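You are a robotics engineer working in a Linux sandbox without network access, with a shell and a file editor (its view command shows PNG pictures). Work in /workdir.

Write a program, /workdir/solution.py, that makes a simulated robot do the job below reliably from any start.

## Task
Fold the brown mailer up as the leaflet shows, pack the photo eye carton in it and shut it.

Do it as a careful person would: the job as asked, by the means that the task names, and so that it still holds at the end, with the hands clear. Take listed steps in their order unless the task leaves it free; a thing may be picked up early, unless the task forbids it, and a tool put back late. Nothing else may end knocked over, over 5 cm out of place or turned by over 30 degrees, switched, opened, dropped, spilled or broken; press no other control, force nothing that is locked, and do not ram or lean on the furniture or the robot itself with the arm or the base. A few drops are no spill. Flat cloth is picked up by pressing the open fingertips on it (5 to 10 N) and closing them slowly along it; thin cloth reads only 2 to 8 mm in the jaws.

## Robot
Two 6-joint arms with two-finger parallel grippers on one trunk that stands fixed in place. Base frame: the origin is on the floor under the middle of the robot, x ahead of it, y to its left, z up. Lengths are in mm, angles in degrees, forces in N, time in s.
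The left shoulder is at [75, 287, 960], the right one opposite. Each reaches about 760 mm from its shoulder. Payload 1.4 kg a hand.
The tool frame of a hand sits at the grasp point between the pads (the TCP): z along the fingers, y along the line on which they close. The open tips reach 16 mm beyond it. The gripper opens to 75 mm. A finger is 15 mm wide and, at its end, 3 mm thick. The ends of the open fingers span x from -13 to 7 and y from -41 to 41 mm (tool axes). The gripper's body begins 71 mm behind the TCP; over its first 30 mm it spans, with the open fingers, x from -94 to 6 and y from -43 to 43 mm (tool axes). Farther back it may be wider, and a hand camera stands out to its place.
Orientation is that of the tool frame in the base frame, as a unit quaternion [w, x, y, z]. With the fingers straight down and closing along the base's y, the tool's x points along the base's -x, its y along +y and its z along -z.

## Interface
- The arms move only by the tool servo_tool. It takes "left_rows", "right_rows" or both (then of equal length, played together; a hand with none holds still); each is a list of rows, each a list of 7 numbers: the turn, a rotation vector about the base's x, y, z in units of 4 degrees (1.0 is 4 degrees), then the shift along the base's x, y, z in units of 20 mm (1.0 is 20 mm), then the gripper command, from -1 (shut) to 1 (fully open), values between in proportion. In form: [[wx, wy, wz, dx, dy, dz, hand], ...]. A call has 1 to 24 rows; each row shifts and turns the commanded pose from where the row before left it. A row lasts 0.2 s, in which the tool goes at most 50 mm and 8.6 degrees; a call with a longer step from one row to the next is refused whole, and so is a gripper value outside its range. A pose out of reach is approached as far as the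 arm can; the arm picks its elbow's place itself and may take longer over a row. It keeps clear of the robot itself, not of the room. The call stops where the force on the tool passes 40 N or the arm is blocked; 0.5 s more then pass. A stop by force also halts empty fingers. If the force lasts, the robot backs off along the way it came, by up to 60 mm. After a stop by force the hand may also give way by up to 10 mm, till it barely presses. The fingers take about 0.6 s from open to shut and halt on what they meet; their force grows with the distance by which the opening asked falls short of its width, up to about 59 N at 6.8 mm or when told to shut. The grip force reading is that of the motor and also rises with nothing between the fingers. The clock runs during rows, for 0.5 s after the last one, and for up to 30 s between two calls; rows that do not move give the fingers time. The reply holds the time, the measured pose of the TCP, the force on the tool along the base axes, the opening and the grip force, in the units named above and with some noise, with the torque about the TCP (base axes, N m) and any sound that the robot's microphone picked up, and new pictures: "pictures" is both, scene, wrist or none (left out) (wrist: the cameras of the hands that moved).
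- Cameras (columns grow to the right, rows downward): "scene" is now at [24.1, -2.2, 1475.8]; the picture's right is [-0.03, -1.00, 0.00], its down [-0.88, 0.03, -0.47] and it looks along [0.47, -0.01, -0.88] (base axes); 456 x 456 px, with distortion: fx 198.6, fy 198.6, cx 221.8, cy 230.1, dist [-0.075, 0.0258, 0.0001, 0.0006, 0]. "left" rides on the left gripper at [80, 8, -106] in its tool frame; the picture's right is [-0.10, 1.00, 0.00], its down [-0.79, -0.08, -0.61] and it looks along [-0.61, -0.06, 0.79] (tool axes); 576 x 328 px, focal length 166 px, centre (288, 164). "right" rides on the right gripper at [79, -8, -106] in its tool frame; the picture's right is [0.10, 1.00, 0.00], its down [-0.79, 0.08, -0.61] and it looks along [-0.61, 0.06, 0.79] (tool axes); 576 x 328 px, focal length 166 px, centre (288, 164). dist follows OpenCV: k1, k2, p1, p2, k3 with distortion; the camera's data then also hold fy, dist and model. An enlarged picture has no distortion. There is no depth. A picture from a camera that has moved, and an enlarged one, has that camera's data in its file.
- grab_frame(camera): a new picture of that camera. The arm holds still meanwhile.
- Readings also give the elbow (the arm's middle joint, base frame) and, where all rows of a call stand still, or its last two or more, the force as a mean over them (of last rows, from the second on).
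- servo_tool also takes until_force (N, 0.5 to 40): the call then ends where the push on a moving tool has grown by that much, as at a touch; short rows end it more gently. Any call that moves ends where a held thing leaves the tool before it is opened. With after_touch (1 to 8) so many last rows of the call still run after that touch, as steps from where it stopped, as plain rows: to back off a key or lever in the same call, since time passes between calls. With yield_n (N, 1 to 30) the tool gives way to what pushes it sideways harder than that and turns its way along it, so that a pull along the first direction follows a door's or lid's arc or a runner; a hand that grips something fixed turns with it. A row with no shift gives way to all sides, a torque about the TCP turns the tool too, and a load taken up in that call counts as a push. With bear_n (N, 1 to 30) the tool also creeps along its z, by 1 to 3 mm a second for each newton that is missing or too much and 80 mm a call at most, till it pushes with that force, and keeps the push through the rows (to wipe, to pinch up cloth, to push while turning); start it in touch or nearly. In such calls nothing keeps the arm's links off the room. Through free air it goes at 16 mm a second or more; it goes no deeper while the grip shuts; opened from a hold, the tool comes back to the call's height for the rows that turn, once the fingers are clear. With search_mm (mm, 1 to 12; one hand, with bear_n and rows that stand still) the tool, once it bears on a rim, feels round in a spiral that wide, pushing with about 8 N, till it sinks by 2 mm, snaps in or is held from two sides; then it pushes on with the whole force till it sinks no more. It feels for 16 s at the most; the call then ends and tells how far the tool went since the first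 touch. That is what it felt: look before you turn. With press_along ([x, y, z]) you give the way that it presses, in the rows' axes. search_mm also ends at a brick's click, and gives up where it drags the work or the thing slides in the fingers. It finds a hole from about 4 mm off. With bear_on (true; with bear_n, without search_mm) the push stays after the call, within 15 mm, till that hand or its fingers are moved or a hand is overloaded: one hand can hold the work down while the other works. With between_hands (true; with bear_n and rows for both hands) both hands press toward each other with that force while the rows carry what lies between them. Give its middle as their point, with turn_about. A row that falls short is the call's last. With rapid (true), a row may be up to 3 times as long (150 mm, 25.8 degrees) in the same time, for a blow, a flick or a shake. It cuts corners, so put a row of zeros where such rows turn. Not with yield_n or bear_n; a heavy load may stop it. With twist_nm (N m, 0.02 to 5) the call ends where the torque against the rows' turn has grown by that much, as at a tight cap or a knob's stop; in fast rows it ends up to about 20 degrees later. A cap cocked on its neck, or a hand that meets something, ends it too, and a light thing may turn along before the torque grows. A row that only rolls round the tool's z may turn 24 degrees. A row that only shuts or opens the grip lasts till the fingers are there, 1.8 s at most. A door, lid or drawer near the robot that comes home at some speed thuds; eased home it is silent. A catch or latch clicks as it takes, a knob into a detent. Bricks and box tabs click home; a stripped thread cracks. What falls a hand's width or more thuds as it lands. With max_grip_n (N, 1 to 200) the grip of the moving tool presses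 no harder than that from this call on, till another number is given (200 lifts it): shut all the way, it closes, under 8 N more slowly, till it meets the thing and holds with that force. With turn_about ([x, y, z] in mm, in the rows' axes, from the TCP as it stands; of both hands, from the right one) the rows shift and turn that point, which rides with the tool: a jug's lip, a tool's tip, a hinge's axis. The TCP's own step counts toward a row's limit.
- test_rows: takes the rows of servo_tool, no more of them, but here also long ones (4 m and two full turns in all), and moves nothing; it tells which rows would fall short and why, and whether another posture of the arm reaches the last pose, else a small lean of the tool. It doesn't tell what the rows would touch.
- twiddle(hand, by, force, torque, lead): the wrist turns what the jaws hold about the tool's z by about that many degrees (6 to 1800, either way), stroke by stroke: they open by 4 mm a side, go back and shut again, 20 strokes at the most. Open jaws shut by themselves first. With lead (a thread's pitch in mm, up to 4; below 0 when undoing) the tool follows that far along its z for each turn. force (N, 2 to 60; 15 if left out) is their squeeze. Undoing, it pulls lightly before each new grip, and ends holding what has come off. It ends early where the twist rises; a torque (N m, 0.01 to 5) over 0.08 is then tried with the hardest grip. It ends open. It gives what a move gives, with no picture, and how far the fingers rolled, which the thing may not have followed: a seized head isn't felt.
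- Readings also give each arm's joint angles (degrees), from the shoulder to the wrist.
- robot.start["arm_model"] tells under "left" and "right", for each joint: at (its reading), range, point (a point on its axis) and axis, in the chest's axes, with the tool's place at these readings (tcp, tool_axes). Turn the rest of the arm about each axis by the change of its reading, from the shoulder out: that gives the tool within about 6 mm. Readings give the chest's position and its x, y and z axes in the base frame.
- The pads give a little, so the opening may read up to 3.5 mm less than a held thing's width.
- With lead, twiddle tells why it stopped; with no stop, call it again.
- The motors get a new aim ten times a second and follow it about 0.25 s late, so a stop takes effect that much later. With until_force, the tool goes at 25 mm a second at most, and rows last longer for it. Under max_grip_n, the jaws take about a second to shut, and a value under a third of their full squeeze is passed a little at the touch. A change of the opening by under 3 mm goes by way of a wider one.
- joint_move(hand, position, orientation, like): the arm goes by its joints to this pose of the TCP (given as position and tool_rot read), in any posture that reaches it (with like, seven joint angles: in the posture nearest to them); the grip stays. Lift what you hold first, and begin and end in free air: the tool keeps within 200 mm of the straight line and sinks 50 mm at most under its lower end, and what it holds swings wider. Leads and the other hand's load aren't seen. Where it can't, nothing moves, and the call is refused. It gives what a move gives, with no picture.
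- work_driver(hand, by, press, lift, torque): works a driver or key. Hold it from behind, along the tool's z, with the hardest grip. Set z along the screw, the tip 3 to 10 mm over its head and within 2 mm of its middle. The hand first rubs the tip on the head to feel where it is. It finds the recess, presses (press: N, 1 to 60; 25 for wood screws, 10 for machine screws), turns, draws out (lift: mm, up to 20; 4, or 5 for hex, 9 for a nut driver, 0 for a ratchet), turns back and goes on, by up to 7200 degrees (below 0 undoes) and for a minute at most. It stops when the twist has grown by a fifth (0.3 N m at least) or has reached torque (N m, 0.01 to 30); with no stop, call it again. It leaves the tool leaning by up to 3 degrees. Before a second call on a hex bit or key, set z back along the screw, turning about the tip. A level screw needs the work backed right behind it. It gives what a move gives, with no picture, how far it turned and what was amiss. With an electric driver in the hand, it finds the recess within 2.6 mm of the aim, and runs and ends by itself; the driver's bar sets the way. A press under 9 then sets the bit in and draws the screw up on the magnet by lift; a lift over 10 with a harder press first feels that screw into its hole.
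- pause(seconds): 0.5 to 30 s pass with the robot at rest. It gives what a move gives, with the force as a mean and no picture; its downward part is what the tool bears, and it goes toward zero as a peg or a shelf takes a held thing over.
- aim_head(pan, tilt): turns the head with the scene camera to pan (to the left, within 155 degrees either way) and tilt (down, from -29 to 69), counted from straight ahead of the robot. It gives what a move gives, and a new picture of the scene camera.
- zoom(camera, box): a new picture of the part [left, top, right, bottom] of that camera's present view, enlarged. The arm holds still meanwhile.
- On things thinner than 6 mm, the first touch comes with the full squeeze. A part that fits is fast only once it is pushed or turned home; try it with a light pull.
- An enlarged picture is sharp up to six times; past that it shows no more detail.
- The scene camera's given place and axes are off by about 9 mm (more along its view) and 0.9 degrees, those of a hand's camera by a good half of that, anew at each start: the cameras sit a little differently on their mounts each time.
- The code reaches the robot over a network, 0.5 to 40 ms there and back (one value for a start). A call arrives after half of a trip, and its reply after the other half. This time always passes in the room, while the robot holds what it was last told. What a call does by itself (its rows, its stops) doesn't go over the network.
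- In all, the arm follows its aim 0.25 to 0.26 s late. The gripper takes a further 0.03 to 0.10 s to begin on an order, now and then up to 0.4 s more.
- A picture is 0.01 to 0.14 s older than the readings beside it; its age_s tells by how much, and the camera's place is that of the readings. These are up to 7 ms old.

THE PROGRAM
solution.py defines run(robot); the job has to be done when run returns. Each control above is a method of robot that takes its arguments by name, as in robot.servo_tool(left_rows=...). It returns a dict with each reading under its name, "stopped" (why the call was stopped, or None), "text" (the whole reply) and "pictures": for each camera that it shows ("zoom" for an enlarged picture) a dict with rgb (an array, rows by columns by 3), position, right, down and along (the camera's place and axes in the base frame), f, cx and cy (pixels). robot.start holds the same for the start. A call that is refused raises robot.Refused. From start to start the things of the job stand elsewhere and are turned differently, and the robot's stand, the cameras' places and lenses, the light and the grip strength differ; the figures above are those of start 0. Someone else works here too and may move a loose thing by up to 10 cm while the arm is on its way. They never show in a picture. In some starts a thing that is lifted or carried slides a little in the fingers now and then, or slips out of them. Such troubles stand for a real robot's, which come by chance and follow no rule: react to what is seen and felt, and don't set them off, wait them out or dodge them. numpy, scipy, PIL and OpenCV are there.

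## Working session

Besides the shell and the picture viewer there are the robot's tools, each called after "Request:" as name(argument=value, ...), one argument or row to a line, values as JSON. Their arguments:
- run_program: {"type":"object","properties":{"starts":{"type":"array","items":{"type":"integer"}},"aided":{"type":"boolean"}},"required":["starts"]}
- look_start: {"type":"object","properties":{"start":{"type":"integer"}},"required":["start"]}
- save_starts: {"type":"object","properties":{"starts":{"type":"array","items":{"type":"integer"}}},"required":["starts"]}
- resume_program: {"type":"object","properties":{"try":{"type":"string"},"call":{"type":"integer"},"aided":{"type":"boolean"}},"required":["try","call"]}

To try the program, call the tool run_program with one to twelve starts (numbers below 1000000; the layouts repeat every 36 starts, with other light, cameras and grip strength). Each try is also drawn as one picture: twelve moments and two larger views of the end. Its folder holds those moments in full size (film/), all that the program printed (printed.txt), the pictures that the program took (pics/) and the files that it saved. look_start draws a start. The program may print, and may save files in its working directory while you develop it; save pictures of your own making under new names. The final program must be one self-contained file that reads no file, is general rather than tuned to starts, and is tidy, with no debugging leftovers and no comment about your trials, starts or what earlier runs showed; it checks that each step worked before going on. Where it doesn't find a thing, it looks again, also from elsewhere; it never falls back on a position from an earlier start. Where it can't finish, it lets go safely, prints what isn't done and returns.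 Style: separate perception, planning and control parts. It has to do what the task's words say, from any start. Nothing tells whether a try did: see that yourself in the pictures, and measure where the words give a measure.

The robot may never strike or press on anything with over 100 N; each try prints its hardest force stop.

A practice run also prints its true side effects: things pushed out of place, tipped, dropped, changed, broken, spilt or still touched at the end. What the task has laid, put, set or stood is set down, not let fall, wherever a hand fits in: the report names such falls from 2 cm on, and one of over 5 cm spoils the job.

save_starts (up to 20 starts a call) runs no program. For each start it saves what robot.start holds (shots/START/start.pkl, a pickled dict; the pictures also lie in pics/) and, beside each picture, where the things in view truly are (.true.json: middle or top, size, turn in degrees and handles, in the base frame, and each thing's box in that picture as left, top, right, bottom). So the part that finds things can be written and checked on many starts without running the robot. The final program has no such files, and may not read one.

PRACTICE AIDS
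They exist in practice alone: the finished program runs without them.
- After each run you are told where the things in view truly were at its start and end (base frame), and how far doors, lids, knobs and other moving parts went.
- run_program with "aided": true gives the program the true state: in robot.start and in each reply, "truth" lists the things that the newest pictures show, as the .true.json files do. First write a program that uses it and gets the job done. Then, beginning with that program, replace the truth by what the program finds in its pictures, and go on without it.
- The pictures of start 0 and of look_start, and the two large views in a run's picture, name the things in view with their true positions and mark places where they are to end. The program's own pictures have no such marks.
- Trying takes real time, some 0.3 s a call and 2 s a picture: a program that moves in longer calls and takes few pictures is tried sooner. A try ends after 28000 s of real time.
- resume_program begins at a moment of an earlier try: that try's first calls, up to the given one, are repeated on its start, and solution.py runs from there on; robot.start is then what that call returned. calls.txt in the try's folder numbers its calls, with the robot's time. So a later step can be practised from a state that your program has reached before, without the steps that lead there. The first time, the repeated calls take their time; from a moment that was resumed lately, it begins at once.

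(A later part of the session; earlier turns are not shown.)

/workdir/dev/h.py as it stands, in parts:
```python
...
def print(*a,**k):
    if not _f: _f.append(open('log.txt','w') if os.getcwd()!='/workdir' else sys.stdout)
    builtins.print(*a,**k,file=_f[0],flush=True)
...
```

Request:
run_program(
  starts=[62,63,64,65,66,67,68,69,70,71],
  aided=false,
)

```text
start 62: the program ran to its end; ended at 938 s after 539 calls; force stops 0; side effects: none; picture: runs/143_start62/film.png
truly, at the start (base frame, mm): brown mailer middle [382.0, 175.0, 731.0], turned 3.0 degrees; photo eye carton middle [480.0, -89.0, 743.0], turned -97.0 degrees; brown mailer inside top [382.0, 179.0, 733.0], turned 3.0 degrees; brown mailer back wall middle [378.0, 258.0, 731.0], turned to -0.0 degrees (shut 90.0, open 0.0); brown mailer left back ear middle [264.0, 251.0, 731.0], turned to 0.0 degrees (shut 90.0, open 0.0); brown mailer lid middle [374.0, 339.0, 731.0], turned to -0.0 degrees (shut 90.0, open 0.0); brown mailer left lid wing middle [273.0, 335.0, 731.0], turned to 0.0 degrees (shut 90.0, open 0.0); brown mailer left outer wall middle [262.0, 169.0, 731.0], turned to -0.0 degrees (shut 90.0, open 0.0); brown mailer left wall top middle [233.0, 168.0, 731.0], turned to 0.0 degrees (shut 90.0, open 0.0); brown mailer right back ear middle [493.0, 262.0, 731.0], turned to 0.0 degrees (shut 90.0, open 0.0); brown mailer right lid wing middle [476.0, 345.0, 731.0], turned to 0.0 degrees (shut 90.0, open 0.0); brown mailer tuck flap middle [371.0, 417.0, 731.0], turned to -0.0 degrees (shut 90.0, open 0.0); brown mailer left inner wall middle [203.0, 166.0, 731.0], turned to 0.0 degrees (shut 90.0, open 0.0); brown mailer front wall middle [386.0,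 92.0, 731.0], turned to 0.0 degrees (shut 90.0, open 0.0); brown mailer right outer wall middle [502.0, 180.0, 731.0], turned to -0.0 degrees (shut 90.0, open 0.0); brown mailer left front ear middle [272.0, 88.0, 731.0], turned to -0.0 degrees (shut 90.0, open 0.0)
truly, at the end (base frame, mm): brown mailer middle [388.0, 53.0, 731.0], turned -91.0 degrees; brown mailer inside top [392.0, 53.0, 733.0], turned -91.0 degrees; brown mailer left wall top middle [389.0, 143.0, 785.0], turned to 82.0 degrees (shut 90.0, open 0.0); brown mailer left front ear middle [356.0, 143.0, 758.0], turned to 89.5 degrees (shut 90.0, open 0.0); brown mailer left outer wall middle [389.0, 146.0, 758.0], turned to 89.5 degrees (shut 90.0, open 0.0); brown mailer left inner wall middle [389.0, 139.0, 759.0], turned to 97.2 degrees (shut 90.0, open 0.0); brown mailer left lid wing middle [389.0, 135.0, 763.0], turned to 89.9 degrees (shut 90.0, open 0.0); brown mailer left back ear middle [420.0, 143.0, 756.0], turned to 89.5 degrees (shut 90.0, open 0.0); leaflet middle [671.0, 421.0, 863.0], turned -56.0 degrees; brown mailer right wall top middle [387.0, -37.0, 785.0], turned to 84.3 degrees (shut 90.0, open 0.0); brown mailer right front ear middle [354.0, -37.0, 758.0], turned to 89.5 degrees (shut 90.0, open 0.0)
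truly, parts that move: brown mailer back wall turns from 90 (shut) to 0 (open) degrees: -0 at the start, -0.1 to 148.9 on the way, 91.4 at the end; brown mailer left back ear turns from 90 (shut) to 0 (open) degrees: 0 at the start, -26.6 to 149.3 on the way, 89.5 at the end; brown mailer lid turns from 90 (shut) to 0 (open) degrees: -0 at the start, -38.9 to 91 on the way, 90.7 at the end; brown mailer left lid wing turns from 90 (shut) to 0 (open) degrees: 0 at the start, -0.1 to 172 on the way, 89.9 at the end; brown mailer left outer wall turns from 90 (shut) to 0 (open) degrees: -0 at the start, -0 to 90.5 on the way, 89.5 at the end; brown mailer left wall top turns from 90 (shut) to 0 (open) degrees: 0 at the start, 0 to 98.9 on the way, 82 at the end; brown mailer right back ear turns from 90 (shut) to 0 (open) degrees: 0 at the start, -11.5 to 155.8 on the way, 89.5 at the end; brown mailer right lid wing turns from 90 (shut) to 0 (open) degrees: 0 at the start, -13.8 to 172 on the way, 92.5 at the end
The mailer is folded, packed and shut.

start 63: the program ran to its end; ended at 896 s after 490 calls; force stops 0; side effects: none; picture: runs/143_start63/film.png
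truly, at the start (base frame, mm): brown mailer middle [469.0, 192.0, 731.0], turned -50.0 degrees; photo eye carton middle [609.0, -3.0, 743.0], turned -143.0 degrees; brown mailer inside top [472.0, 195.0, 733.0], turned -50.0 degrees; brown mailer left front ear middle [333.0, 228.0, 731.0], turned to -0.0 degrees (shut 90.0, open 0.0); brown mailer left wall top middle [373.0, 307.0, 731.0], turned to 0.0 degrees (shut 90.0, open 0.0); brown mailer left inner wall middle [354.0, 330.0, 731.0], turned to 0.0 degrees (shut 90.0, open 0.0); brown mailer left outer wall middle [392.0, 284.0, 731.0], turned to -0.0 degrees (shut 90.0, open 0.0); brown mailer front wall middle [405.0, 139.0, 731.0], turned to 0.0 degrees (shut 90.0, open 0.0); brown mailer left back ear middle [458.0, 332.0, 731.0], turned to 0.0 degrees (shut 90.0, open 0.0); brown mailer back wall middle [533.0, 245.0, 731.0], turned to -0.0 degrees (shut 90.0, open 0.0); brown mailer left lid wing middle [531.0, 376.0, 731.0], turned to 0.0 degrees (shut 90.0, open 0.0); brown mailer right front ear middle [480.0, 52.0, 731.0], turned to -0.0 degrees (shut 90.0, open 0.0); brown mailer right outer wall middle [546.0, 100.0, 731.0], turned to -0.0 degrees (shut 90.0, open 0.0); brown mailer lid middle [595.0, 297.0, 731.0], turned to -0.0 degrees (shut 90.0, open 0.0); brown mailer right wall top middle [565.0, 77.0, 731.0], turned to 0.0 degrees (shut 90.0, open 0.0); brown mailer right back ear middle [605.0, 156.0, 731.0], turned to 0.0 degrees (shut 90.0, open 0.0)
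truly, at the end (base frame, mm): brown mailer middle [386.0, 137.0, 731.0], turned -92.0 degrees; photo eye carton middle [384.0, 119.0, 746.0], turned -92.0 degrees; brown mailer inside top [390.0, 137.0, 733.0], turned -92.0 degrees; brown mailer left front ear middle [356.0, 228.0, 758.0], turned to 89.5 degrees (shut 90.0, open 0.0); brown mailer left wall top middle [389.0, 227.0, 785.0], turned to 83.4 degrees (shut 90.0, open 0.0); brown mailer left outer wall middle [390.0, 230.0, 758.0], turned to 89.5 degrees (shut 90.0, open 0.0); brown mailer left inner wall middle [389.0, 223.0, 759.0], turned to 95.8 degrees (shut 90.0, open 0.0); brown mailer left lid wing middle [389.0, 217.0, 763.0], turned to 94.3 degrees (shut 90.0, open 0.0); brown mailer left back ear middle [421.0, 226.0, 756.0], turned to 89.5 degrees (shut 90.0, open 0.0); brown mailer front wall middle [328.0, 139.0, 758.0], turned to 86.2 degrees (shut 90.0, open 0.0); brown mailer tuck flap middle [332.0, 139.0, 757.0], turned to 88.7 degrees (shut 90.0, open 0.0); brown mailer lid middle [387.0, 137.0, 782.0], turned to 90.7 degrees (shut 90.0, open 0.0); brown mailer back wall middle [442.0, 135.0, 758.0], turned to 91.4 degrees (shut 90.0, open 0.0)
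truly, parts that move: brown mailer left front ear turns from 90 (shut) to 0 (open) degrees: -0 at the start, -22.2 to 155.2 on the way, 89.5 at the end; brown mailer left wall top turns from 90 (shut) to 0 (open) degrees: 0 at the start, 0 to 98.2 on the way, 83.4 at the end; brown mailer left inner wall turns from 90 (shut) to 0 (open) degrees: 0 at the start, 0 to 109.4 on the way, 95.8 at the end; brown mailer left outer wall turns from 90 (shut) to 0 (open) degrees: -0 at the start, -0 to 90.5 on the way, 89.5 at the end; brown mailer front wall turns from 90 (shut) to 0 (open) degrees: 0 at the start, -7.6 to 144.9 on the way, 86.2 at the end; brown mailer left back ear turns from 90 (shut) to 0 (open) degrees: 0 at the start, -29 to 149.8 on the way, 89.5 at the end; brown mailer back wall turns from 90 (shut) to 0 (open) degrees: -0 at the start, -0.1 to 150.3 on the way, 91.4 at the end; brown mailer left lid wing turns from 90 (shut) to 0 (open) degrees: 0 at the start, -0.1 to 172 on the way, 94.3 at the end
The mailer is folded, packed and shut.

start 64: the program ran to its end; ended at 784 s after 456 calls; force stops 0; side effects: none; picture: runs/143_start64/film.png
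truly, at the start (base frame, mm): brown mailer middle [375.0, 14.0, 731.0], turned -62.0 degrees; photo eye carton middle [631.0, -238.0, 743.0], turned 172.0 degrees; brown mailer inside top [378.0, 16.0, 733.0], turned -62.0 degrees; brown mailer left outer wall middle [317.0, 119.0, 731.0], turned to -0.0 degrees (shut 90.0, open 0.0); brown mailer left wall top middle [303.0, 146.0, 731.0], turned to 0.0 degrees (shut 90.0, open 0.0); brown mailer left inner wall middle [289.0, 171.0, 731.0], turned to 0.0 degrees (shut 90.0, open 0.0); brown mailer left front ear middle [248.0, 76.0, 731.0], turned to -0.0 degrees (shut 90.0, open 0.0); brown mailer left back ear middle [392.0, 154.0, 731.0], turned to 0.0 degrees (shut 90.0, open 0.0); brown mailer front wall middle [302.0, -26.0, 731.0], turned to 0.0 degrees (shut 90.0, open 0.0); brown mailer back wall middle [448.0, 54.0, 731.0], turned to -0.0 degrees (shut 90.0, open 0.0); brown mailer left lid wing middle [472.0, 182.0, 731.0], turned to 0.0 degrees (shut 90.0, open 0.0); brown mailer lid middle [519.0, 92.0, 731.0], turned to -0.0 degrees (shut 90.0, open 0.0); brown mailer right outer wall middle [432.0, -92.0, 731.0], turned to -0.0 degrees (shut 90.0, open 0.0); brown mailer right front ear middle [358.0, -126.0, 731.0], turned to -0.0 degrees (shut 90.0, open 0.0); brown mailer right back ear middle [501.0, -48.0, 731.0], turned to 0.0 degrees (shut 90.0, open 0.0); brown mailer right wall top middle [446.0, -118.0, 731.0], turned to 0.0 degrees (shut 90.0, open 0.0)
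truly, at the end (base frame, mm): brown mailer middle [359.0, 75.0, 731.0], turned -85.0 degrees; brown mailer inside top [363.0, 75.0, 733.0], turned -85.0 degrees; brown mailer left wall top middle [351.0, 164.0, 785.0], turned to 87.1 degrees (shut 90.0, open 0.0); brown mailer left front ear middle [318.0, 162.0, 758.0], turned to 89.5 degrees (shut 90.0, open 0.0); brown mailer left outer wall middle [351.0, 168.0, 758.0], turned to 89.5 degrees (shut 90.0, open 0.0); brown mailer left inner wall middle [352.0, 161.0, 759.0], turned to 92.2 degrees (shut 90.0, open 0.0); brown mailer left lid wing middle [352.0, 157.0, 763.0], turned to 88.7 degrees (shut 90.0, open 0.0); brown mailer left back ear middle [382.0, 167.0, 756.0], turned to 89.5 degrees (shut 90.0, open 0.0); leaflet middle [641.0, 369.0, 863.0], turned -46.0 degrees
truly, parts that move: brown mailer left outer wall turns from 90 (shut) to 0 (open) degrees: -0 at the start, -0 to 90.5 on the way, 89.5 at the end; brown mailer left wall top turns from 90 (shut) to 0 (open) degrees: 0 at the start, 0 to 98.6 on the way, 87.1 at the end; brown mailer left inner wall turns from 90 (shut) to 0 (open) degrees: 0 at the start, 0 to 110.1 on the way, 92.2 at the end; brown mailer left front ear turns from 90 (shut) to 0 (open) degrees: -0 at the start, -17.5 to 157 on the way, 89.5 at the end; brown mailer left back ear turns from 90 (shut) to 0 (open) degrees: 0 at the start, -26.5 to 148.5 on the way, 89.5 at the end; brown mailer front wall turns from 90 (shut) to 0 (open) degrees: 0 at the start, -2.1 to 143.2 on the way, 85.8 at the end; brown mailer back wall turns from 90 (shut) to 0 (open) degrees: -0 at the start, -0.1 to 149.1 on the way, 91.4 at the end; brown mailer left lid wing turns from 90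 (shut) to 0 (open) degrees: 0 at the start, 0 to 170.7 on the way, 88.7 at the end
The mailer is folded, packed and shut.

start 65: the program ran to its end; ended at 846 s after 505 calls; force stops 0; side effects: none; picture: runs/143_start65/film.png
truly, at the start (base frame, mm): brown mailer middle [473.0, 62.0, 731.0], turned 43.0 degrees; photo eye carton middle [608.0, -279.0, 743.0], turned -54.0 degrees; brown mailer inside top [470.0, 64.0, 733.0], turned 43.0 degrees; brown mailer left lid wing middle [286.0, 114.0, 731.0], turned to 0.0 degrees (shut 90.0, open 0.0); brown mailer left back ear middle [333.0, 44.0, 731.0], turned to 0.0 degrees (shut 90.0, open 0.0); brown mailer lid middle [361.0, 182.0, 731.0], turned to -0.0 degrees (shut 90.0, open 0.0); brown mailer back wall middle [417.0, 123.0, 731.0], turned to -0.0 degrees (shut 90.0, open 0.0); brown mailer tuck flap middle [308.0, 239.0, 731.0], turned to -0.0 degrees (shut 90.0, open 0.0); brown mailer left outer wall middle [385.0, -20.0, 731.0], turned to -0.0 degrees (shut 90.0, open 0.0); brown mailer left wall top middle [363.0, -40.0, 731.0], turned to 0.0 degrees (shut 90.0, open 0.0); brown mailer left inner wall middle [342.0, -60.0, 731.0], turned to 0.0 degrees (shut 90.0, open 0.0); brown mailer right lid wing middle [435.0, 252.0, 731.0], turned to 0.0 degrees (shut 90.0, open 0.0); brown mailer right back ear middle [502.0, 199.0, 731.0], turned to 0.0 degrees (shut 90.0, open 0.0); brown mailer left front ear middle [444.0, -76.0, 731.0], turned to -0.0 degrees (shut 90.0, open 0.0); brown mailer front wall middle [529.0, 1.0, 731.0], turned to 0.0 degrees (shut 90.0, open 0.0); brown mailer right outer wall middle [561.0, 143.0, 731.0], turned to -0.0 degrees (shut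 90.0, open 0.0)
truly, at the end (base frame, mm): brown mailer middle [351.0, 80.0, 731.0], turned -84.0 degrees; brown mailer left wall top middle [342.0, 170.0, 785.0], turned to 84.0 degrees (shut 90.0, open 0.0); brown mailer left front ear middle [310.0, 166.0, 757.0], turned to 89.5 degrees (shut 90.0, open 0.0); brown mailer left outer wall middle [342.0, 173.0, 758.0], turned to 89.5 degrees (shut 90.0, open 0.0); brown mailer left inner wall middle [342.0, 166.0, 759.0], turned to 95.2 degrees (shut 90.0, open 0.0); brown mailer left lid wing middle [343.0, 160.0, 763.0], turned to 94.1 degrees (shut 90.0, open 0.0); brown mailer left back ear middle [373.0, 173.0, 756.0], turned to 89.5 degrees (shut 90.0, open 0.0)
truly, parts that move: brown mailer left lid wing turns from 90 (shut) to 0 (open) degrees: 0 at the start, -0.7 to 172 on the way, 94.1 at the end; brown mailer left back ear turns from 90 (shut) to 0 (open) degrees: 0 at the start, -33.2 to 149.1 on the way, 89.5 at the end; brown mailer lid turns from 90 (shut) to 0 (open) degrees: -0 at the start, -36.5 to 91 on the way, 90.9 at the end; brown mailer back wall turns from 90 (shut) to 0 (open) degrees: -0 at the start, -0.1 to 150.9 on the way, 91.4 at the end; brown mailer tuck flap turns from 90 (shut) to 0 (open) degrees: -0 at the start, -1.2 to 122.6 on the way, 88.7 at the end; brown mailer left outer wall turns from 90 (shut) to 0 (open) degrees: -0 at the start, -0 to 90.5 on the way, 89.5 at the end; brown mailer left wall top turns from 90 (shut) to 0 (open) degrees: 0 at the start, 0 to 99.2 on the way, 84 at the end; brown mailer left inner wall turns from 90 (shut) to 0 (open) degrees: 0 at the start, 0 to 109.8 on the way, 95.2 at the end
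Trouble in the step "learn where the hands are": the hand did not get enough views of the blank.
The mailer is folded, packed and shut.

start 66: the program ran to its end; ended at 952 s after 536 calls; force stops 1, the hardest at 40 N; side effects: none; picture: runs/143_start66/film.png
truly, at the start (base frame, mm): brown mailer middle [426.0, 15.0, 731.0], turned -28.0 degrees; photo eye carton middle [690.0, -23.0, 743.0], turned -35.0 degrees; brown mailer inside top [428.0, 19.0, 733.0], turned -28.0 degrees; brown mailer left inner wall middle [267.0, 98.0, 731.0], turned to 0.0 degrees (shut 90.0, open 0.0); brown mailer left wall top middle [293.0, 84.0, 731.0], turned to 0.0 degrees (shut 90.0, open 0.0); brown mailer left outer wall middle [319.0, 70.0, 731.0], turned to -0.0 degrees (shut 90.0, open 0.0); brown mailer left front ear middle [286.0, -4.0, 731.0], turned to -0.0 degrees (shut 90.0, open 0.0); brown mailer left back ear middle [362.0, 140.0, 731.0], turned to 0.0 degrees (shut 90.0, open 0.0); brown mailer front wall middle [388.0, -58.0, 731.0], turned to 0.0 degrees (shut 90.0, open 0.0); brown mailer left lid wing middle [413.0, 209.0, 731.0], turned to 0.0 degrees (shut 90.0, open 0.0); brown mailer back wall middle [464.0, 89.0, 731.0], turned to -0.0 degrees (shut 90.0, open 0.0); brown mailer lid middle [502.0, 161.0, 731.0], turned to -0.0 degrees (shut 90.0, open 0.0); brown mailer right front ear middle [490.0, -110.0, 731.0], turned to -0.0 degrees (shut 90.0, open 0.0); brown mailer right outer wall middle [532.0, -41.0, 731.0], turned to -0.0 degrees (shut 90.0, open 0.0); brown mailer right back ear middle [565.0, 34.0, 731.0], turned to 0.0 degrees (shut 90.0, open 0.0); brown mailer tuck flap middle [538.0, 230.0,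 731.0], turned to -0.0 degrees (shut 90.0, open 0.0)
truly, at the end (base frame, mm): brown mailer middle [378.0, 85.0, 731.0], turned -86.0 degrees; brown mailer inside top [382.0, 85.0, 733.0], turned -86.0 degrees; brown mailer left wall top middle [371.0, 175.0, 784.0], turned to 92.8 degrees (shut 90.0, open 0.0); brown mailer left front ear middle [338.0, 172.0, 758.0], turned to 89.5 degrees (shut 90.0, open 0.0); brown mailer left outer wall middle [371.0, 178.0, 758.0], turned to 89.5 degrees (shut 90.0, open 0.0); brown mailer left inner wall middle [371.0, 171.0, 758.0], turned to 86.4 degrees (shut 90.0, open 0.0); brown mailer left lid wing middle [371.0, 165.0, 763.0], turned to 94.3 degrees (shut 90.0, open 0.0); brown mailer left back ear middle [402.0, 177.0, 756.0], turned to 89.5 degrees (shut 90.0, open 0.0)
truly, parts that move: brown mailer left inner wall turns from 90 (shut) to 0 (open) degrees: 0 at the start, 0 to 110.2 on the way, 86.4 at the end; brown mailer left wall top turns from 90 (shut) to 0 (open) degrees: 0 at the start, 0 to 99 on the way, 92.8 at the end; brown mailer left outer wall turns from 90 (shut) to 0 (open) degrees: -0 at the start, -0 to 90.6 on the way, 89.5 at the end; brown mailer left front ear turns from 90 (shut) to 0 (open) degrees: -0 at the start, -13.2 to 157.6 on the way, 89.5 at the end; brown mailer left back ear turns from 90 (shut) to 0 (open) degrees: 0 at the start, -26.7 to 153.4 on the way, 89.5 at the end; brown mailer front wall turns from 90 (shut) to 0 (open) degrees: 0 at the start, -2.5 to 141.3 on the way, 86.7 at the end; brown mailer left lid wing turns from 90 (shut) to 0 (open) degrees: 0 at the start, -0.5 to 172 on the way, 94.3 at the end; brown mailer back wall turns from 90 (shut) to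 0 (open) degrees: -0 at the start, -0.1 to 149 on the way, 91.4 at the end
Trouble in the step "lock the side wall on the left": stopped in row 5 (left hand): the force on the tool passed its limit at 40 N (the readings are from after the stop); the commanded pose is now the measured one.
The mailer is folded, packed and shut.

start 67: the program ran to its end; ended at 826 s after 476 calls; force stops 0; side effects: none; picture: runs/143_start67/film.png
truly, at the start (base frame, mm): brown mailer middle [431.0, 113.0, 731.0], turned -62.0 degrees; photo eye carton middle [679.0, -162.0, 743.0], turned 122.0 degrees; brown mailer inside top [435.0, 115.0, 733.0], turned -62.0 degrees; brown mailer left front ear middle [305.0, 176.0, 731.0], turned to -0.0 degrees (shut 90.0, open 0.0); brown mailer front wall middle [358.0, 75.0, 731.0], turned to 0.0 degrees (shut 90.0, open 0.0); brown mailer left outer wall middle [375.0, 219.0, 731.0], turned to -0.0 degrees (shut 90.0, open 0.0); brown mailer left wall top middle [361.0, 246.0, 731.0], turned to 0.0 degrees (shut 90.0, open 0.0); brown mailer left inner wall middle [348.0, 272.0, 731.0], turned to 0.0 degrees (shut 90.0, open 0.0); brown mailer left back ear middle [450.0, 253.0, 731.0], turned to 0.0 degrees (shut 90.0, open 0.0); brown mailer back wall middle [505.0, 152.0, 731.0], turned to -0.0 degrees (shut 90.0, open 0.0); brown mailer right front ear middle [412.0, -26.0, 731.0], turned to -0.0 degrees (shut 90.0, open 0.0); brown mailer right outer wall middle [487.0, 7.0, 731.0], turned to -0.0 degrees (shut 90.0, open 0.0); brown mailer right wall top middle [501.0, -19.0, 731.0], turned to 0.0 degrees (shut 90.0, open 0.0); brown mailer left lid wing middle [530.0, 280.0, 731.0], turned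 to 0.0 degrees (shut 90.0, open 0.0); brown mailer right back ear middle [557.0, 50.0, 731.0], turned to 0.0 degrees (shut 90.0, open 0.0); brown mailer lid middle [577.0, 190.0, 731.0], turned to -0.0 degrees (shut 90.0, open 0.0)
truly, at the end (base frame, mm): brown mailer middle [370.0, 62.0, 731.0], turned -84.0 degrees; brown mailer inside top [374.0, 62.0, 733.0], turned -84.0 degrees; brown mailer left wall top middle [361.0, 152.0, 785.0], turned to 84.3 degrees (shut 90.0, open 0.0); brown mailer left front ear middle [328.0, 148.0, 758.0], turned to 89.5 degrees (shut 90.0, open 0.0); brown mailer left outer wall middle [361.0, 155.0, 758.0], turned to 89.5 degrees (shut 90.0, open 0.0); brown mailer left inner wall middle [361.0, 148.0, 759.0], turned to 94.9 degrees (shut 90.0, open 0.0); brown mailer left lid wing middle [362.0, 144.0, 763.0], turned to 88.8 degrees (shut 90.0, open 0.0); brown mailer left back ear middle [392.0, 155.0, 756.0], turned to 89.5 degrees (shut 90.0, open 0.0)
truly, parts that move: brown mailer left front ear turns from 90 (shut) to 0 (open) degrees: -0 at the start, -14 to 153.9 on the way, 89.5 at the end; brown mailer front wall turns from 90 (shut) to 0 (open) degrees: 0 at the start, -5 to 141.9 on the way, 86.2 at the end; brown mailer left outer wall turns from 90 (shut) to 0 (open) degrees: -0 at the start, -0 to 90.5 on the way, 89.5 at the end; brown mailer left wall top turns from 90 (shut) to 0 (open) degrees: 0 at the start, 0 to 98.9 on the way, 84.3 at the end; brown mailer left inner wall turns from 90 (shut) to 0 (open) degrees: 0 at the start, 0 to 111.1 on the way, 94.9 at the end; brown mailer left back ear turns from 90 (shut) to 0 (open) degrees: 0 at the start, -25.3 to 150.6 on the way, 89.5 at the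 end; brown mailer back wall turns from 90 (shut) to 0 (open) degrees: -0 at the start, -0.1 to 148.7 on the way, 91.4 at the end; brown mailer right front ear turns from 90 (shut) to 0 (open) degrees: -0 at the start, -14 to 157.9 on the way, 89.5 at the end
The mailer is folded, packed and shut.

start 68: the program ran to its end; ended at 956 s after 520 calls; force stops 0; side effects: none; picture: runs/143_start68/film.png
truly, at the start (base frame, mm): brown mailer middle [377.0, 39.0, 731.0], turned -76.0 degrees; photo eye carton middle [567.0, -128.0, 743.0], turned -75.0 degrees; brown mailer inside top [380.0, 40.0, 733.0], turned -76.0 degrees; brown mailer left outer wall middle [348.0, 155.0, 731.0], turned to -0.0 degrees (shut 90.0, open 0.0); brown mailer left wall top middle [341.0, 184.0, 731.0], turned to 0.0 degrees (shut 90.0, open 0.0); brown mailer left inner wall middle [334.0, 213.0, 731.0], turned to 0.0 degrees (shut 90.0, open 0.0); brown mailer left back ear middle [429.0, 169.0, 731.0], turned to 0.0 degrees (shut 90.0, open 0.0); brown mailer right inner wall middle [419.0, -135.0, 731.0], turned to 0.0 degrees (shut 90.0, open 0.0); brown mailer right wall top middle [412.0, -107.0, 731.0], turned to 0.0 degrees (shut 90.0, open 0.0); brown mailer right front ear middle [324.0, -92.0, 731.0], turned to -0.0 degrees (shut 90.0, open 0.0); brown mailer left front ear middle [270.0, 131.0, 731.0], turned to -0.0 degrees (shut 90.0, open 0.0); brown mailer right outer wall middle [405.0, -78.0, 731.0], turned to -0.0 degrees (shut 90.0, open 0.0); brown mailer back wall middle [457.0, 58.0, 731.0], turned to -0.0 degrees (shut 90.0, open 0.0); brown mailer left lid wing middle [514.0, 176.0, 731.0], turned to 0.0 degrees (shut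 90.0, open 0.0); brown mailer front wall middle [296.0, 19.0, 731.0], turned to 0.0 degrees (shut 90.0, open 0.0); brown mailer right back ear middle [483.0, -53.0, 731.0], turned to 0.0 degrees (shut 90.0, open 0.0)
truly, at the end (base frame, mm): brown mailer middle [378.0, 75.0, 731.0], turned -85.0 degrees; brown mailer inside top [382.0, 76.0, 733.0], turned -85.0 degrees; brown mailer left wall top middle [370.0, 165.0, 784.0], turned to 92.5 degrees (shut 90.0, open 0.0); brown mailer left front ear middle [338.0, 163.0, 758.0], turned to 89.5 degrees (shut 90.0, open 0.0); brown mailer left outer wall middle [370.0, 169.0, 758.0], turned to 89.5 degrees (shut 90.0, open 0.0); brown mailer left inner wall middle [371.0, 161.0, 758.0], turned to 86.8 degrees (shut 90.0, open 0.0); brown mailer left lid wing middle [371.0, 157.0, 763.0], turned to 89.4 degrees (shut 90.0, open 0.0); brown mailer left back ear middle [402.0, 168.0, 756.0], turned to 89.5 degrees (shut 90.0, open 0.0); leaflet middle [639.0, 428.0, 863.0], turned -55.0 degrees
truly, parts that move: brown mailer left outer wall turns from 90 (shut) to 0 (open) degrees: -0 at the start, -0 to 90.5 on the way, 89.5 at the end; brown mailer left wall top turns from 90 (shut) to 0 (open) degrees: 0 at the start, 0 to 98.6 on the way, 92.5 at the end; brown mailer left inner wall turns from 90 (shut) to 0 (open) degrees: 0 at the start, 0 to 111.5 on the way, 86.8 at the end; brown mailer left back ear turns from 90 (shut) to 0 (open) degrees: 0 at the start, -26.7 to 149.6 on the way, 89.5 at the end; brown mailer right inner wall turns from 90 (shut) to 0 (open) degrees: 0 at the start, 0 to 111.3 on the way, 95.4 at the end; brown mailer right wall top turns from 90 (shut) to 0 (open) degrees: 0 at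 the start, 0 to 99.4 on the way, 83.8 at the end; brown mailer right front ear turns from 90 (shut) to 0 (open) degrees: -0 at the start, -2.7 to 156.2 on the way, 89.5 at the end; brown mailer left front ear turns from 90 (shut) to 0 (open) degrees: -0 at the start, -2.7 to 159.9 on the way, 89.5 at the end
The mailer is folded, packed and shut.

start 69: the program ran to its end; ended at 1176 s after 659 calls; force stops 1, the hardest at 40 N; side effects: none; picture: runs/143_start69/film.png
truly, at the start (base frame, mm): brown mailer middle [367.0, 281.0, 731.0], turned -16.0 degrees; photo eye carton middle [603.0, -41.0, 743.0], turned 178.0 degrees; brown mailer inside top [368.0, 285.0, 733.0], turned -16.0 degrees; brown mailer left outer wall middle [252.0, 314.0, 731.0], turned to -0.0 degrees (shut 90.0, open 0.0); brown mailer left wall top middle [223.0, 322.0, 731.0], turned to 0.0 degrees (shut 90.0, open 0.0); brown mailer left front ear middle [234.0, 234.0, 731.0], turned to -0.0 degrees (shut 90.0, open 0.0); brown mailer left inner wall middle [195.0, 331.0, 731.0], turned to 0.0 degrees (shut 90.0, open 0.0); brown mailer left back ear middle [279.0, 391.0, 731.0], turned to 0.0 degrees (shut 90.0, open 0.0); brown mailer front wall middle [344.0, 202.0, 731.0], turned to 0.0 degrees (shut 90.0, open 0.0); brown mailer back wall middle [390.0, 361.0, 731.0], turned to -0.0 degrees (shut 90.0, open 0.0); brown mailer left lid wing middle [315.0, 468.0, 731.0], turned to 0.0 degrees (shut 90.0, open 0.0); brown mailer lid middle [412.0, 439.0, 731.0], turned to -0.0 degrees (shut 90.0, open 0.0); brown mailer right outer wall middle [482.0, 248.0, 731.0], turned to -0.0 degrees (shut 90.0, open 0.0); brown mailer right front ear middle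 [455.0, 171.0, 731.0], turned to -0.0 degrees (shut 90.0, open 0.0); brown mailer right back ear middle [500.0, 328.0, 731.0], turned to 0.0 degrees (shut 90.0, open 0.0); brown mailer right wall top middle [511.0, 240.0, 731.0], turned to 0.0 degrees (shut 90.0, open 0.0)
truly, at the end (base frame, mm): brown mailer middle [373.0, 147.0, 731.0], turned -92.0 degrees; photo eye carton middle [371.0, 128.0, 746.0], turned -92.0 degrees; brown mailer inside top [377.0, 147.0, 733.0], turned -92.0 degrees; brown mailer left wall top middle [376.0, 237.0, 785.0], turned to 84.2 degrees (shut 90.0, open 0.0); brown mailer left front ear middle [343.0, 238.0, 758.0], turned to 89.5 degrees (shut 90.0, open 0.0); brown mailer left outer wall middle [376.0, 240.0, 758.0], turned to 89.5 degrees (shut 90.0, open 0.0); brown mailer left inner wall middle [376.0, 233.0, 759.0], turned to 95.0 degrees (shut 90.0, open 0.0); brown mailer left lid wing middle [375.0, 229.0, 763.0], turned to 90.3 degrees (shut 90.0, open 0.0); brown mailer left back ear middle [407.0, 236.0, 756.0], turned to 89.5 degrees (shut 90.0, open 0.0); brown mailer front wall middle [315.0, 149.0, 758.0], turned to 87.7 degrees (shut 90.0, open 0.0); brown mailer tuck flap middle [319.0, 149.0, 757.0], turned to 88.7 degrees (shut 90.0, open 0.0); brown mailer lid middle [373.0, 147.0, 782.0], turned to 90.8 degrees (shut 90.0, open 0.0); brown mailer back wall middle [428.0, 145.0, 758.0], turned to 91.4 degrees (shut 90.0, open 0.0)
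truly, parts that move: brown mailer left outer wall turns from 90 (shut) to 0 (open) degrees: -0 at the start, -0 to 90.6 on the way, 89.5 at the end; brown mailer left wall top turns from 90 (shut) to 0 (open) degrees: 0 at the start, 0 to 98.4 on the way, 84.2 at the end; brown mailer left front ear turns from 90 (shut) to 0 (open) degrees: -0 at the start, -21.3 to 156.8 on the way, 89.5 at the end; brown mailer left inner wall turns from 90 (shut) to 0 (open) degrees: 0 at the start, 0 to 111 on the way, 95 at the end; brown mailer left back ear turns from 90 (shut) to 0 (open) degrees: 0 at the start, -29.9 to 149.7 on the way, 89.5 at the end; brown mailer front wall turns from 90 (shut) to 0 (open) degrees: 0 at the start, -10.6 to 144.7 on the way, 87.7 at the end; brown mailer back wall turns from 90 (shut) to 0 (open) degrees: -0 at the start, -0 to 150.3 on the way, 91.4 at the end; brown mailer left lid wing turns from 90 (shut) to 0 (open) degrees: 0 at the start, -1 to 172 on the way, 90.3 at the end
Trouble in the step "lock the side wall on the left": the tabs have not clicked home.
Trouble in the step "fold the ears in on the right": an ear sticks out.
Trouble in the step "fold the ears in on the right": an ear sticks out.
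Trouble in the step "fold the ears in on the right": an ear sticks out.
Trouble in the step "lock the side wall on the right": stopped in row 10 (right hand): the force on the tool passed its limit at 40 N (the readings are from after the stop); the commanded pose is now the measured one.
The mailer is folded, packed and shut.

start 70: the program ran to its end; ended at 792 s after 461 calls; force stops 0; side effects: none; picture: runs/143_start70/film.png
truly, at the start (base frame, mm): brown mailer middle [457.0, 8.0, 731.0], turned -71.0 degrees; photo eye carton middle [647.0, -118.0, 743.0], turned -137.0 degrees; brown mailer inside top [461.0, 9.0, 733.0], turned -71.0 degrees; brown mailer left wall top middle [407.0, 149.0, 731.0], turned to 0.0 degrees (shut 90.0, open 0.0); brown mailer left inner wall middle [398.0, 177.0, 731.0], turned to 0.0 degrees (shut 90.0, open 0.0); brown mailer left outer wall middle [417.0, 121.0, 731.0], turned to -0.0 degrees (shut 90.0, open 0.0); brown mailer left front ear middle [342.0, 89.0, 731.0], turned to -0.0 degrees (shut 90.0, open 0.0); brown mailer right front ear middle [418.0, -127.0, 731.0], turned to -0.0 degrees (shut 90.0, open 0.0); brown mailer left back ear middle [496.0, 143.0, 731.0], turned to 0.0 degrees (shut 90.0, open 0.0); brown mailer front wall middle [379.0, -20.0, 731.0], turned to 0.0 degrees (shut 90.0, open 0.0); brown mailer right outer wall middle [497.0, -105.0, 731.0], turned to -0.0 degrees (shut 90.0, open 0.0); brown mailer right wall top middle [507.0, -133.0, 731.0], turned to 0.0 degrees (shut 90.0, open 0.0); brown mailer right inner wall middle [516.0, -161.0, 731.0], turned to 0.0 degrees (shut 90.0, open 0.0); brown mailer back wall middle [535.0, 35.0, 731.0], turned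 to -0.0 degrees (shut 90.0, open 0.0); brown mailer left lid wing middle [580.0, 158.0, 731.0], turned to 0.0 degrees (shut 90.0, open 0.0); brown mailer right back ear middle [572.0, -73.0, 731.0], turned to 0.0 degrees (shut 90.0, open 0.0)
truly, at the end (base frame, mm): brown mailer middle [381.0, 52.0, 731.0], turned -91.0 degrees; brown mailer inside top [385.0, 52.0, 733.0], turned -91.0 degrees; brown mailer left front ear middle [349.0, 143.0, 758.0], turned to 89.4 degrees (shut 90.0, open 0.0); brown mailer left wall top middle [382.0, 143.0, 785.0], turned to 86.9 degrees (shut 90.0, open 0.0); brown mailer left outer wall middle [382.0, 146.0, 758.0], turned to 89.5 degrees (shut 90.0, open 0.0); brown mailer left inner wall middle [382.0, 139.0, 759.0], turned to 92.3 degrees (shut 90.0, open 0.0); brown mailer left lid wing middle [382.0, 135.0, 763.0], turned to 89.1 degrees (shut 90.0, open 0.0); brown mailer left back ear middle [413.0, 142.0, 756.0], turned to 89.5 degrees (shut 90.0, open 0.0)
truly, parts that move: brown mailer left wall top turns from 90 (shut) to 0 (open) degrees: 0 at the start, 0 to 98.5 on the way, 86.9 at the end; brown mailer left inner wall turns from 90 (shut) to 0 (open) degrees: 0 at the start, 0 to 109.5 on the way, 92.3 at the end; brown mailer left outer wall turns from 90 (shut) to 0 (open) degrees: -0 at the start, -0 to 90.5 on the way, 89.5 at the end; brown mailer left front ear turns from 90 (shut) to 0 (open) degrees: -0 at the start, -11.9 to 158.7 on the way, 89.4 at the end; brown mailer right front ear turns from 90 (shut) to 0 (open) degrees: -0 at the start, -11.9 to 157.8 on the way, 89.5 at the end; brown mailer left back ear turns from 90 (shut) to 0 (open) degrees: 0 at the start, -28.6 to 149.3 on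 the way, 89.5 at the end; brown mailer front wall turns from 90 (shut) to 0 (open) degrees: 0 at the start, -5.3 to 140.5 on the way, 86.1 at the end; brown mailer right outer wall turns from 90 (shut) to 0 (open) degrees: -0 at the start, -0 to 90.5 on the way, 89.5 at the end
The mailer is folded, packed and shut.

start 71: the program ran to its end; ended at 828 s after 494 calls; force stops 0; side effects: none; picture: runs/143_start71/film.png
truly, at the start (base frame, mm): brown mailer middle [478.0, 114.0, 731.0], turned -74.0 degrees; photo eye carton middle [598.0, -188.0, 743.0], turned -143.0 degrees; brown mailer inside top [482.0, 115.0, 733.0], turned -74.0 degrees; brown mailer left front ear middle [368.0, 202.0, 731.0], turned to -0.0 degrees (shut 90.0, open 0.0); brown mailer front wall middle [398.0, 91.0, 731.0], turned to 0.0 degrees (shut 90.0, open 0.0); brown mailer left outer wall middle [445.0, 229.0, 731.0], turned to -0.0 degrees (shut 90.0, open 0.0); brown mailer left wall top middle [437.0, 258.0, 731.0], turned to 0.0 degrees (shut 90.0, open 0.0); brown mailer left inner wall middle [429.0, 286.0, 731.0], turned to 0.0 degrees (shut 90.0, open 0.0); brown mailer right front ear middle [430.0, -19.0, 731.0], turned to -0.0 degrees (shut 90.0, open 0.0); brown mailer left back ear middle [525.0, 246.0, 731.0], turned to 0.0 degrees (shut 90.0, open 0.0); brown mailer right outer wall middle [510.0, -2.0, 731.0], turned to -0.0 degrees (shut 90.0, open 0.0); brown mailer back wall middle [558.0, 136.0, 731.0], turned to -0.0 degrees (shut 90.0, open 0.0); brown mailer right wall top middle [519.0, -31.0, 731.0], turned to 0.0 degrees (shut 90.0, open 0.0); brown mailer right inner wall middle [527.0, -59.0, 731.0], turned to 0.0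 degrees (shut 90.0, open 0.0); brown mailer right back ear middle [588.0, 26.0, 731.0], turned to 0.0 degrees (shut 90.0, open 0.0); brown mailer left lid wing middle [610.0, 256.0, 731.0], turned to 0.0 degrees (shut 90.0, open 0.0)
truly, at the end (base frame, mm): brown mailer middle [377.0, 76.0, 731.0], turned -84.0 degrees; brown mailer inside top [381.0, 77.0, 733.0], turned -84.0 degrees; brown mailer left wall top middle [367.0, 166.0, 785.0], turned to 82.6 degrees (shut 90.0, open 0.0); brown mailer left front ear middle [335.0, 162.0, 758.0], turned to 89.5 degrees (shut 90.0, open 0.0); brown mailer left outer wall middle [367.0, 169.0, 758.0], turned to 89.5 degrees (shut 90.0, open 0.0); brown mailer left inner wall middle [368.0, 162.0, 759.0], turned to 96.6 degrees (shut 90.0, open 0.0); brown mailer left lid wing middle [368.0, 158.0, 763.0], turned to 90.5 degrees (shut 90.0, open 0.0); brown mailer left back ear middle [398.0, 169.0, 756.0], turned to 89.5 degrees (shut 90.0, open 0.0)
truly, parts that move: brown mailer left front ear turns from 90 (shut) to 0 (open) degrees: -0 at the start, -13.1 to 157.1 on the way, 89.5 at the end; brown mailer front wall turns from 90 (shut) to 0 (open) degrees: 0 at the start, -4.1 to 141.3 on the way, 87.8 at the end; brown mailer left outer wall turns from 90 (shut) to 0 (open) degrees: -0 at the start, -0 to 90.5 on the way, 89.5 at the end; brown mailer left wall top turns from 90 (shut) to 0 (open) degrees: 0 at the start, 0 to 99.3 on the way, 82.6 at the end; brown mailer left inner wall turns from 90 (shut) to 0 (open) degrees: 0 at the start, 0 to 108.9 on the way, 96.6 at the end; brown mailer right front ear turns from 90 (shut) to 0 (open) degrees: -0 at the start, -13.1 to 158.1 on the way, 89.5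 at the end; brown mailer left back ear turns from 90 (shut) to 0 (open) degrees: 0 at the start, -29.9 to 149.7 on the way, 89.5 at the end; brown mailer right outer wall turns from 90 (shut) to 0 (open) degrees: -0 at the start, -0.1 to 90.5 on the way, 89.5 at the end
The mailer is folded, packed and shut.
```

```bash
cd /workdir; cat > dev/ends.py <<'E'
import sys,glob,cv2,numpy as np
run=sys.argv[1]; ends=[];packs=[]
def tile(f,t):
    im=cv2.resize(cv2.imread(f),(390,390),interpolation=cv2.INTER_AREA); cv2.putText(im,t,(5,22),0,0.8,(0,255,255),2); return im
for d in sorted(glob.glob(f'/workdir/runs/{run}_start*'),key=lambda d:int(d.split('start')[-1])):
    s=d.split('start')[-1]; z=sorted(glob.glob(d+'/pics/*_zoom.png')); ends.append(tile(z[-1],s))
    last=sorted(glob.glob(d+'/pics/*_right.png'))[-1]; after=[f for f in z if f>last]
    packs.append(tile(after[min(3,len(after)-1)],s))
for name,ims in (('a',ends),('b',packs)):
    while len(ims)%5: ims.append(np.zeros_like(ims[0]))
    cv2.imwrite(f'/workdir/v/{name}.png',np.vstack([np.hstack(ims[i:i+5]) for i in range(0,len(ims),5)]))
E
python3 dev/ends.py 143
```

```text
(no output)
```

View /workdir/v/a.png

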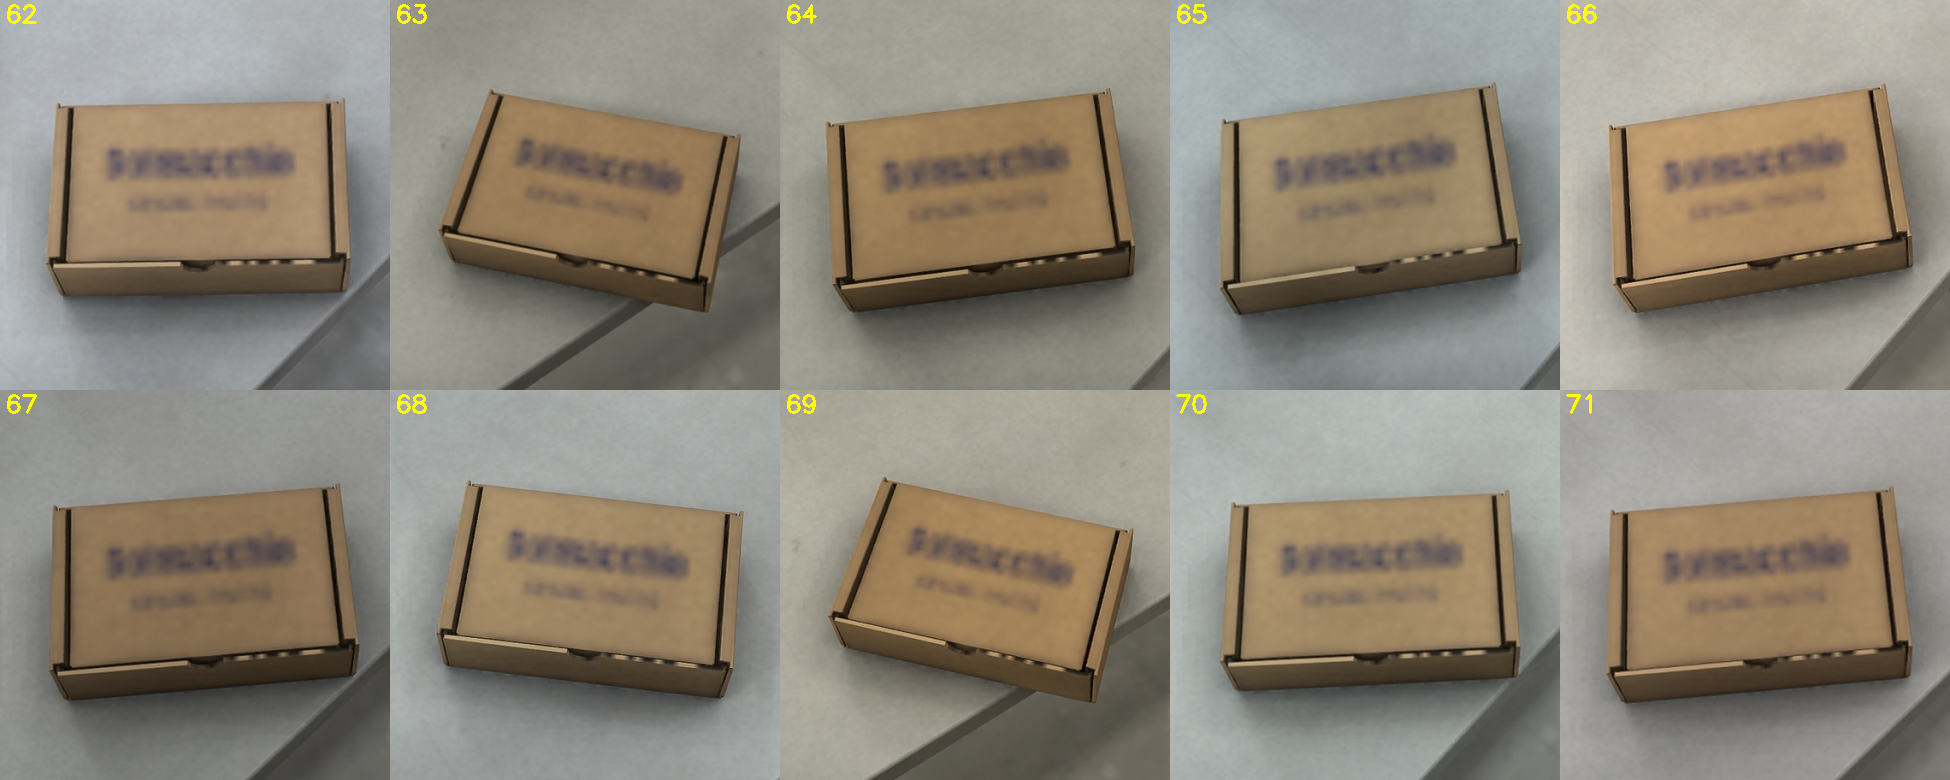

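View /workdir/v/b.png

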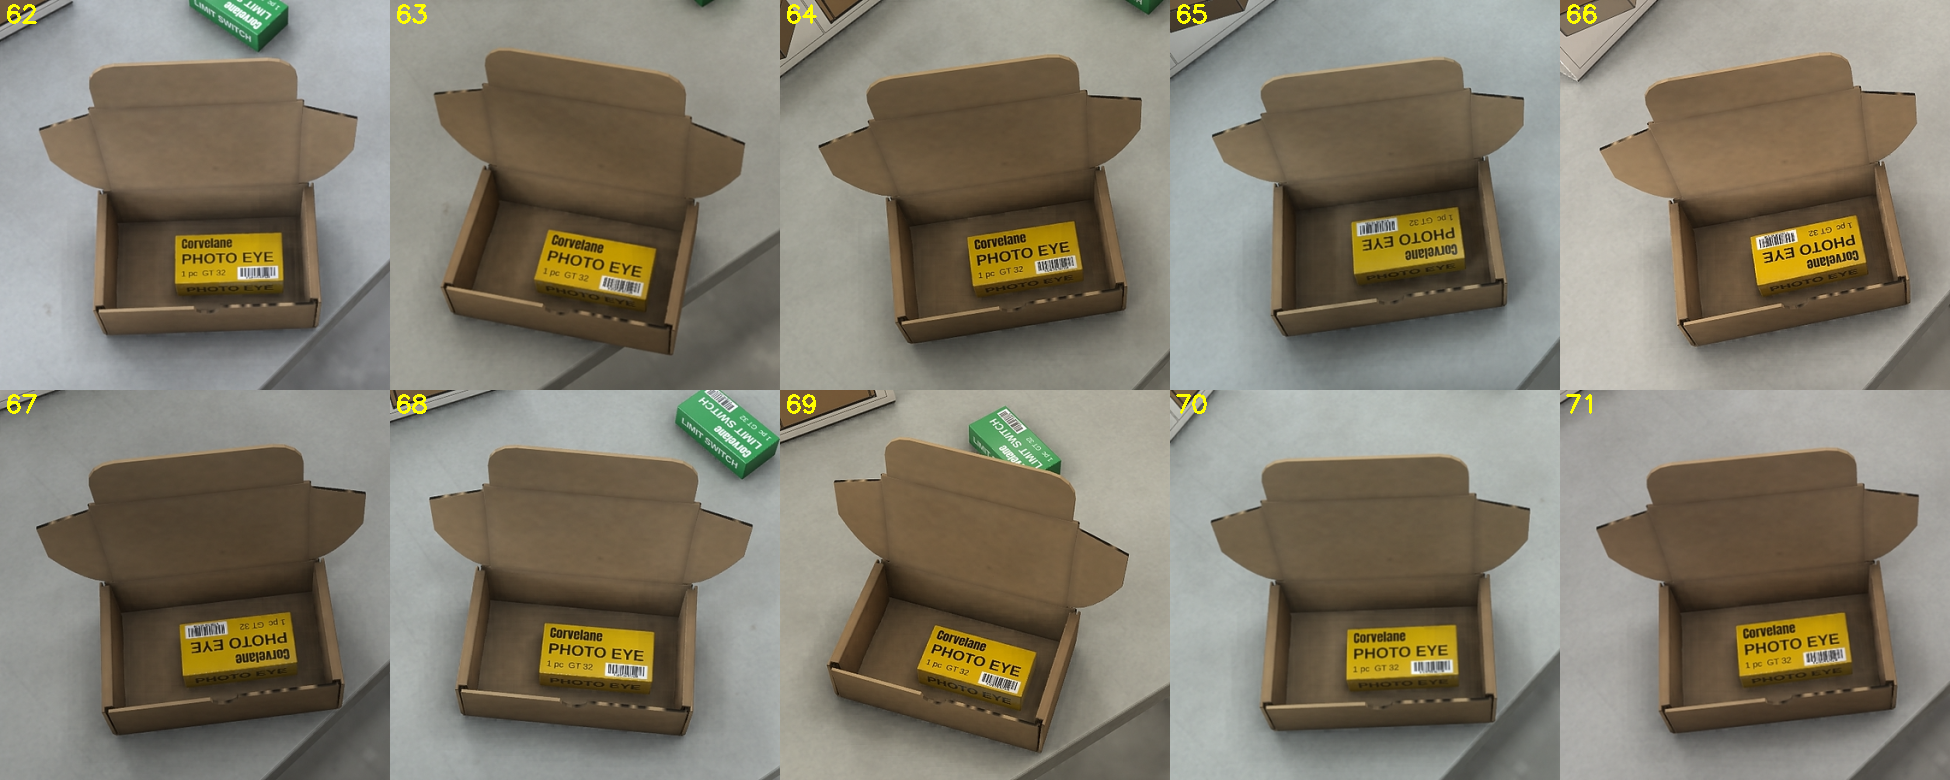

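```bash
cd /workdir && cmp solution.py cand_v4.py && echo same && wc -l solution.py && python3 -c "import ast;ast.parse(open('solution.py').read());print('ok')" && grep -nE "open\(|np\.load|pickle|truth|imwrite|savez" solution.py | head; ls; cat dev/ends.py
```

```text
same
2462 solution.py
ok
build.py
cand_v3.py
cand_v4.py
data
dev
fallback_v1.py
fallback_v2.py
last.sh
pics
runs
sh2.sh
shots
show.sh
solution.py
src
start0
stub_batch.py
sum.sh
tools
v
import sys,glob,cv2,numpy as np
run=sys.argv[1]; ends=[];packs=[]
def tile(f,t):
    im=cv2.resize(cv2.imread(f),(390,390),interpolation=cv2.INTER_AREA); cv2.putText(im,t,(5,22),0,0.8,(0,255,255),2); return im
for d in sorted(glob.glob(f'/workdir/runs/{run}_start*'),key=lambda d:int(d.split('start')[-1])):
    s=d.split('start')[-1]; z=sorted(glob.glob(d+'/pics/*_zoom.png')); ends.append(tile(z[-1],s))
    last=sorted(glob.glob(d+'/pics/*_right.png'))[-1]; after=[f for f in z if f>last]
    packs.append(tile(after[min(3,len(after)-1)],s))
for name,ims in (('a',ends),('b',packs)):
    while len(ims)%5: ims.append(np.zeros_like(ims[0]))
    cv2.imwrite(f'/workdir/v/{name}.png',np.vstack([np.hstack(ims[i:i+5]) for i in range(0,len(ims),5)]))
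```

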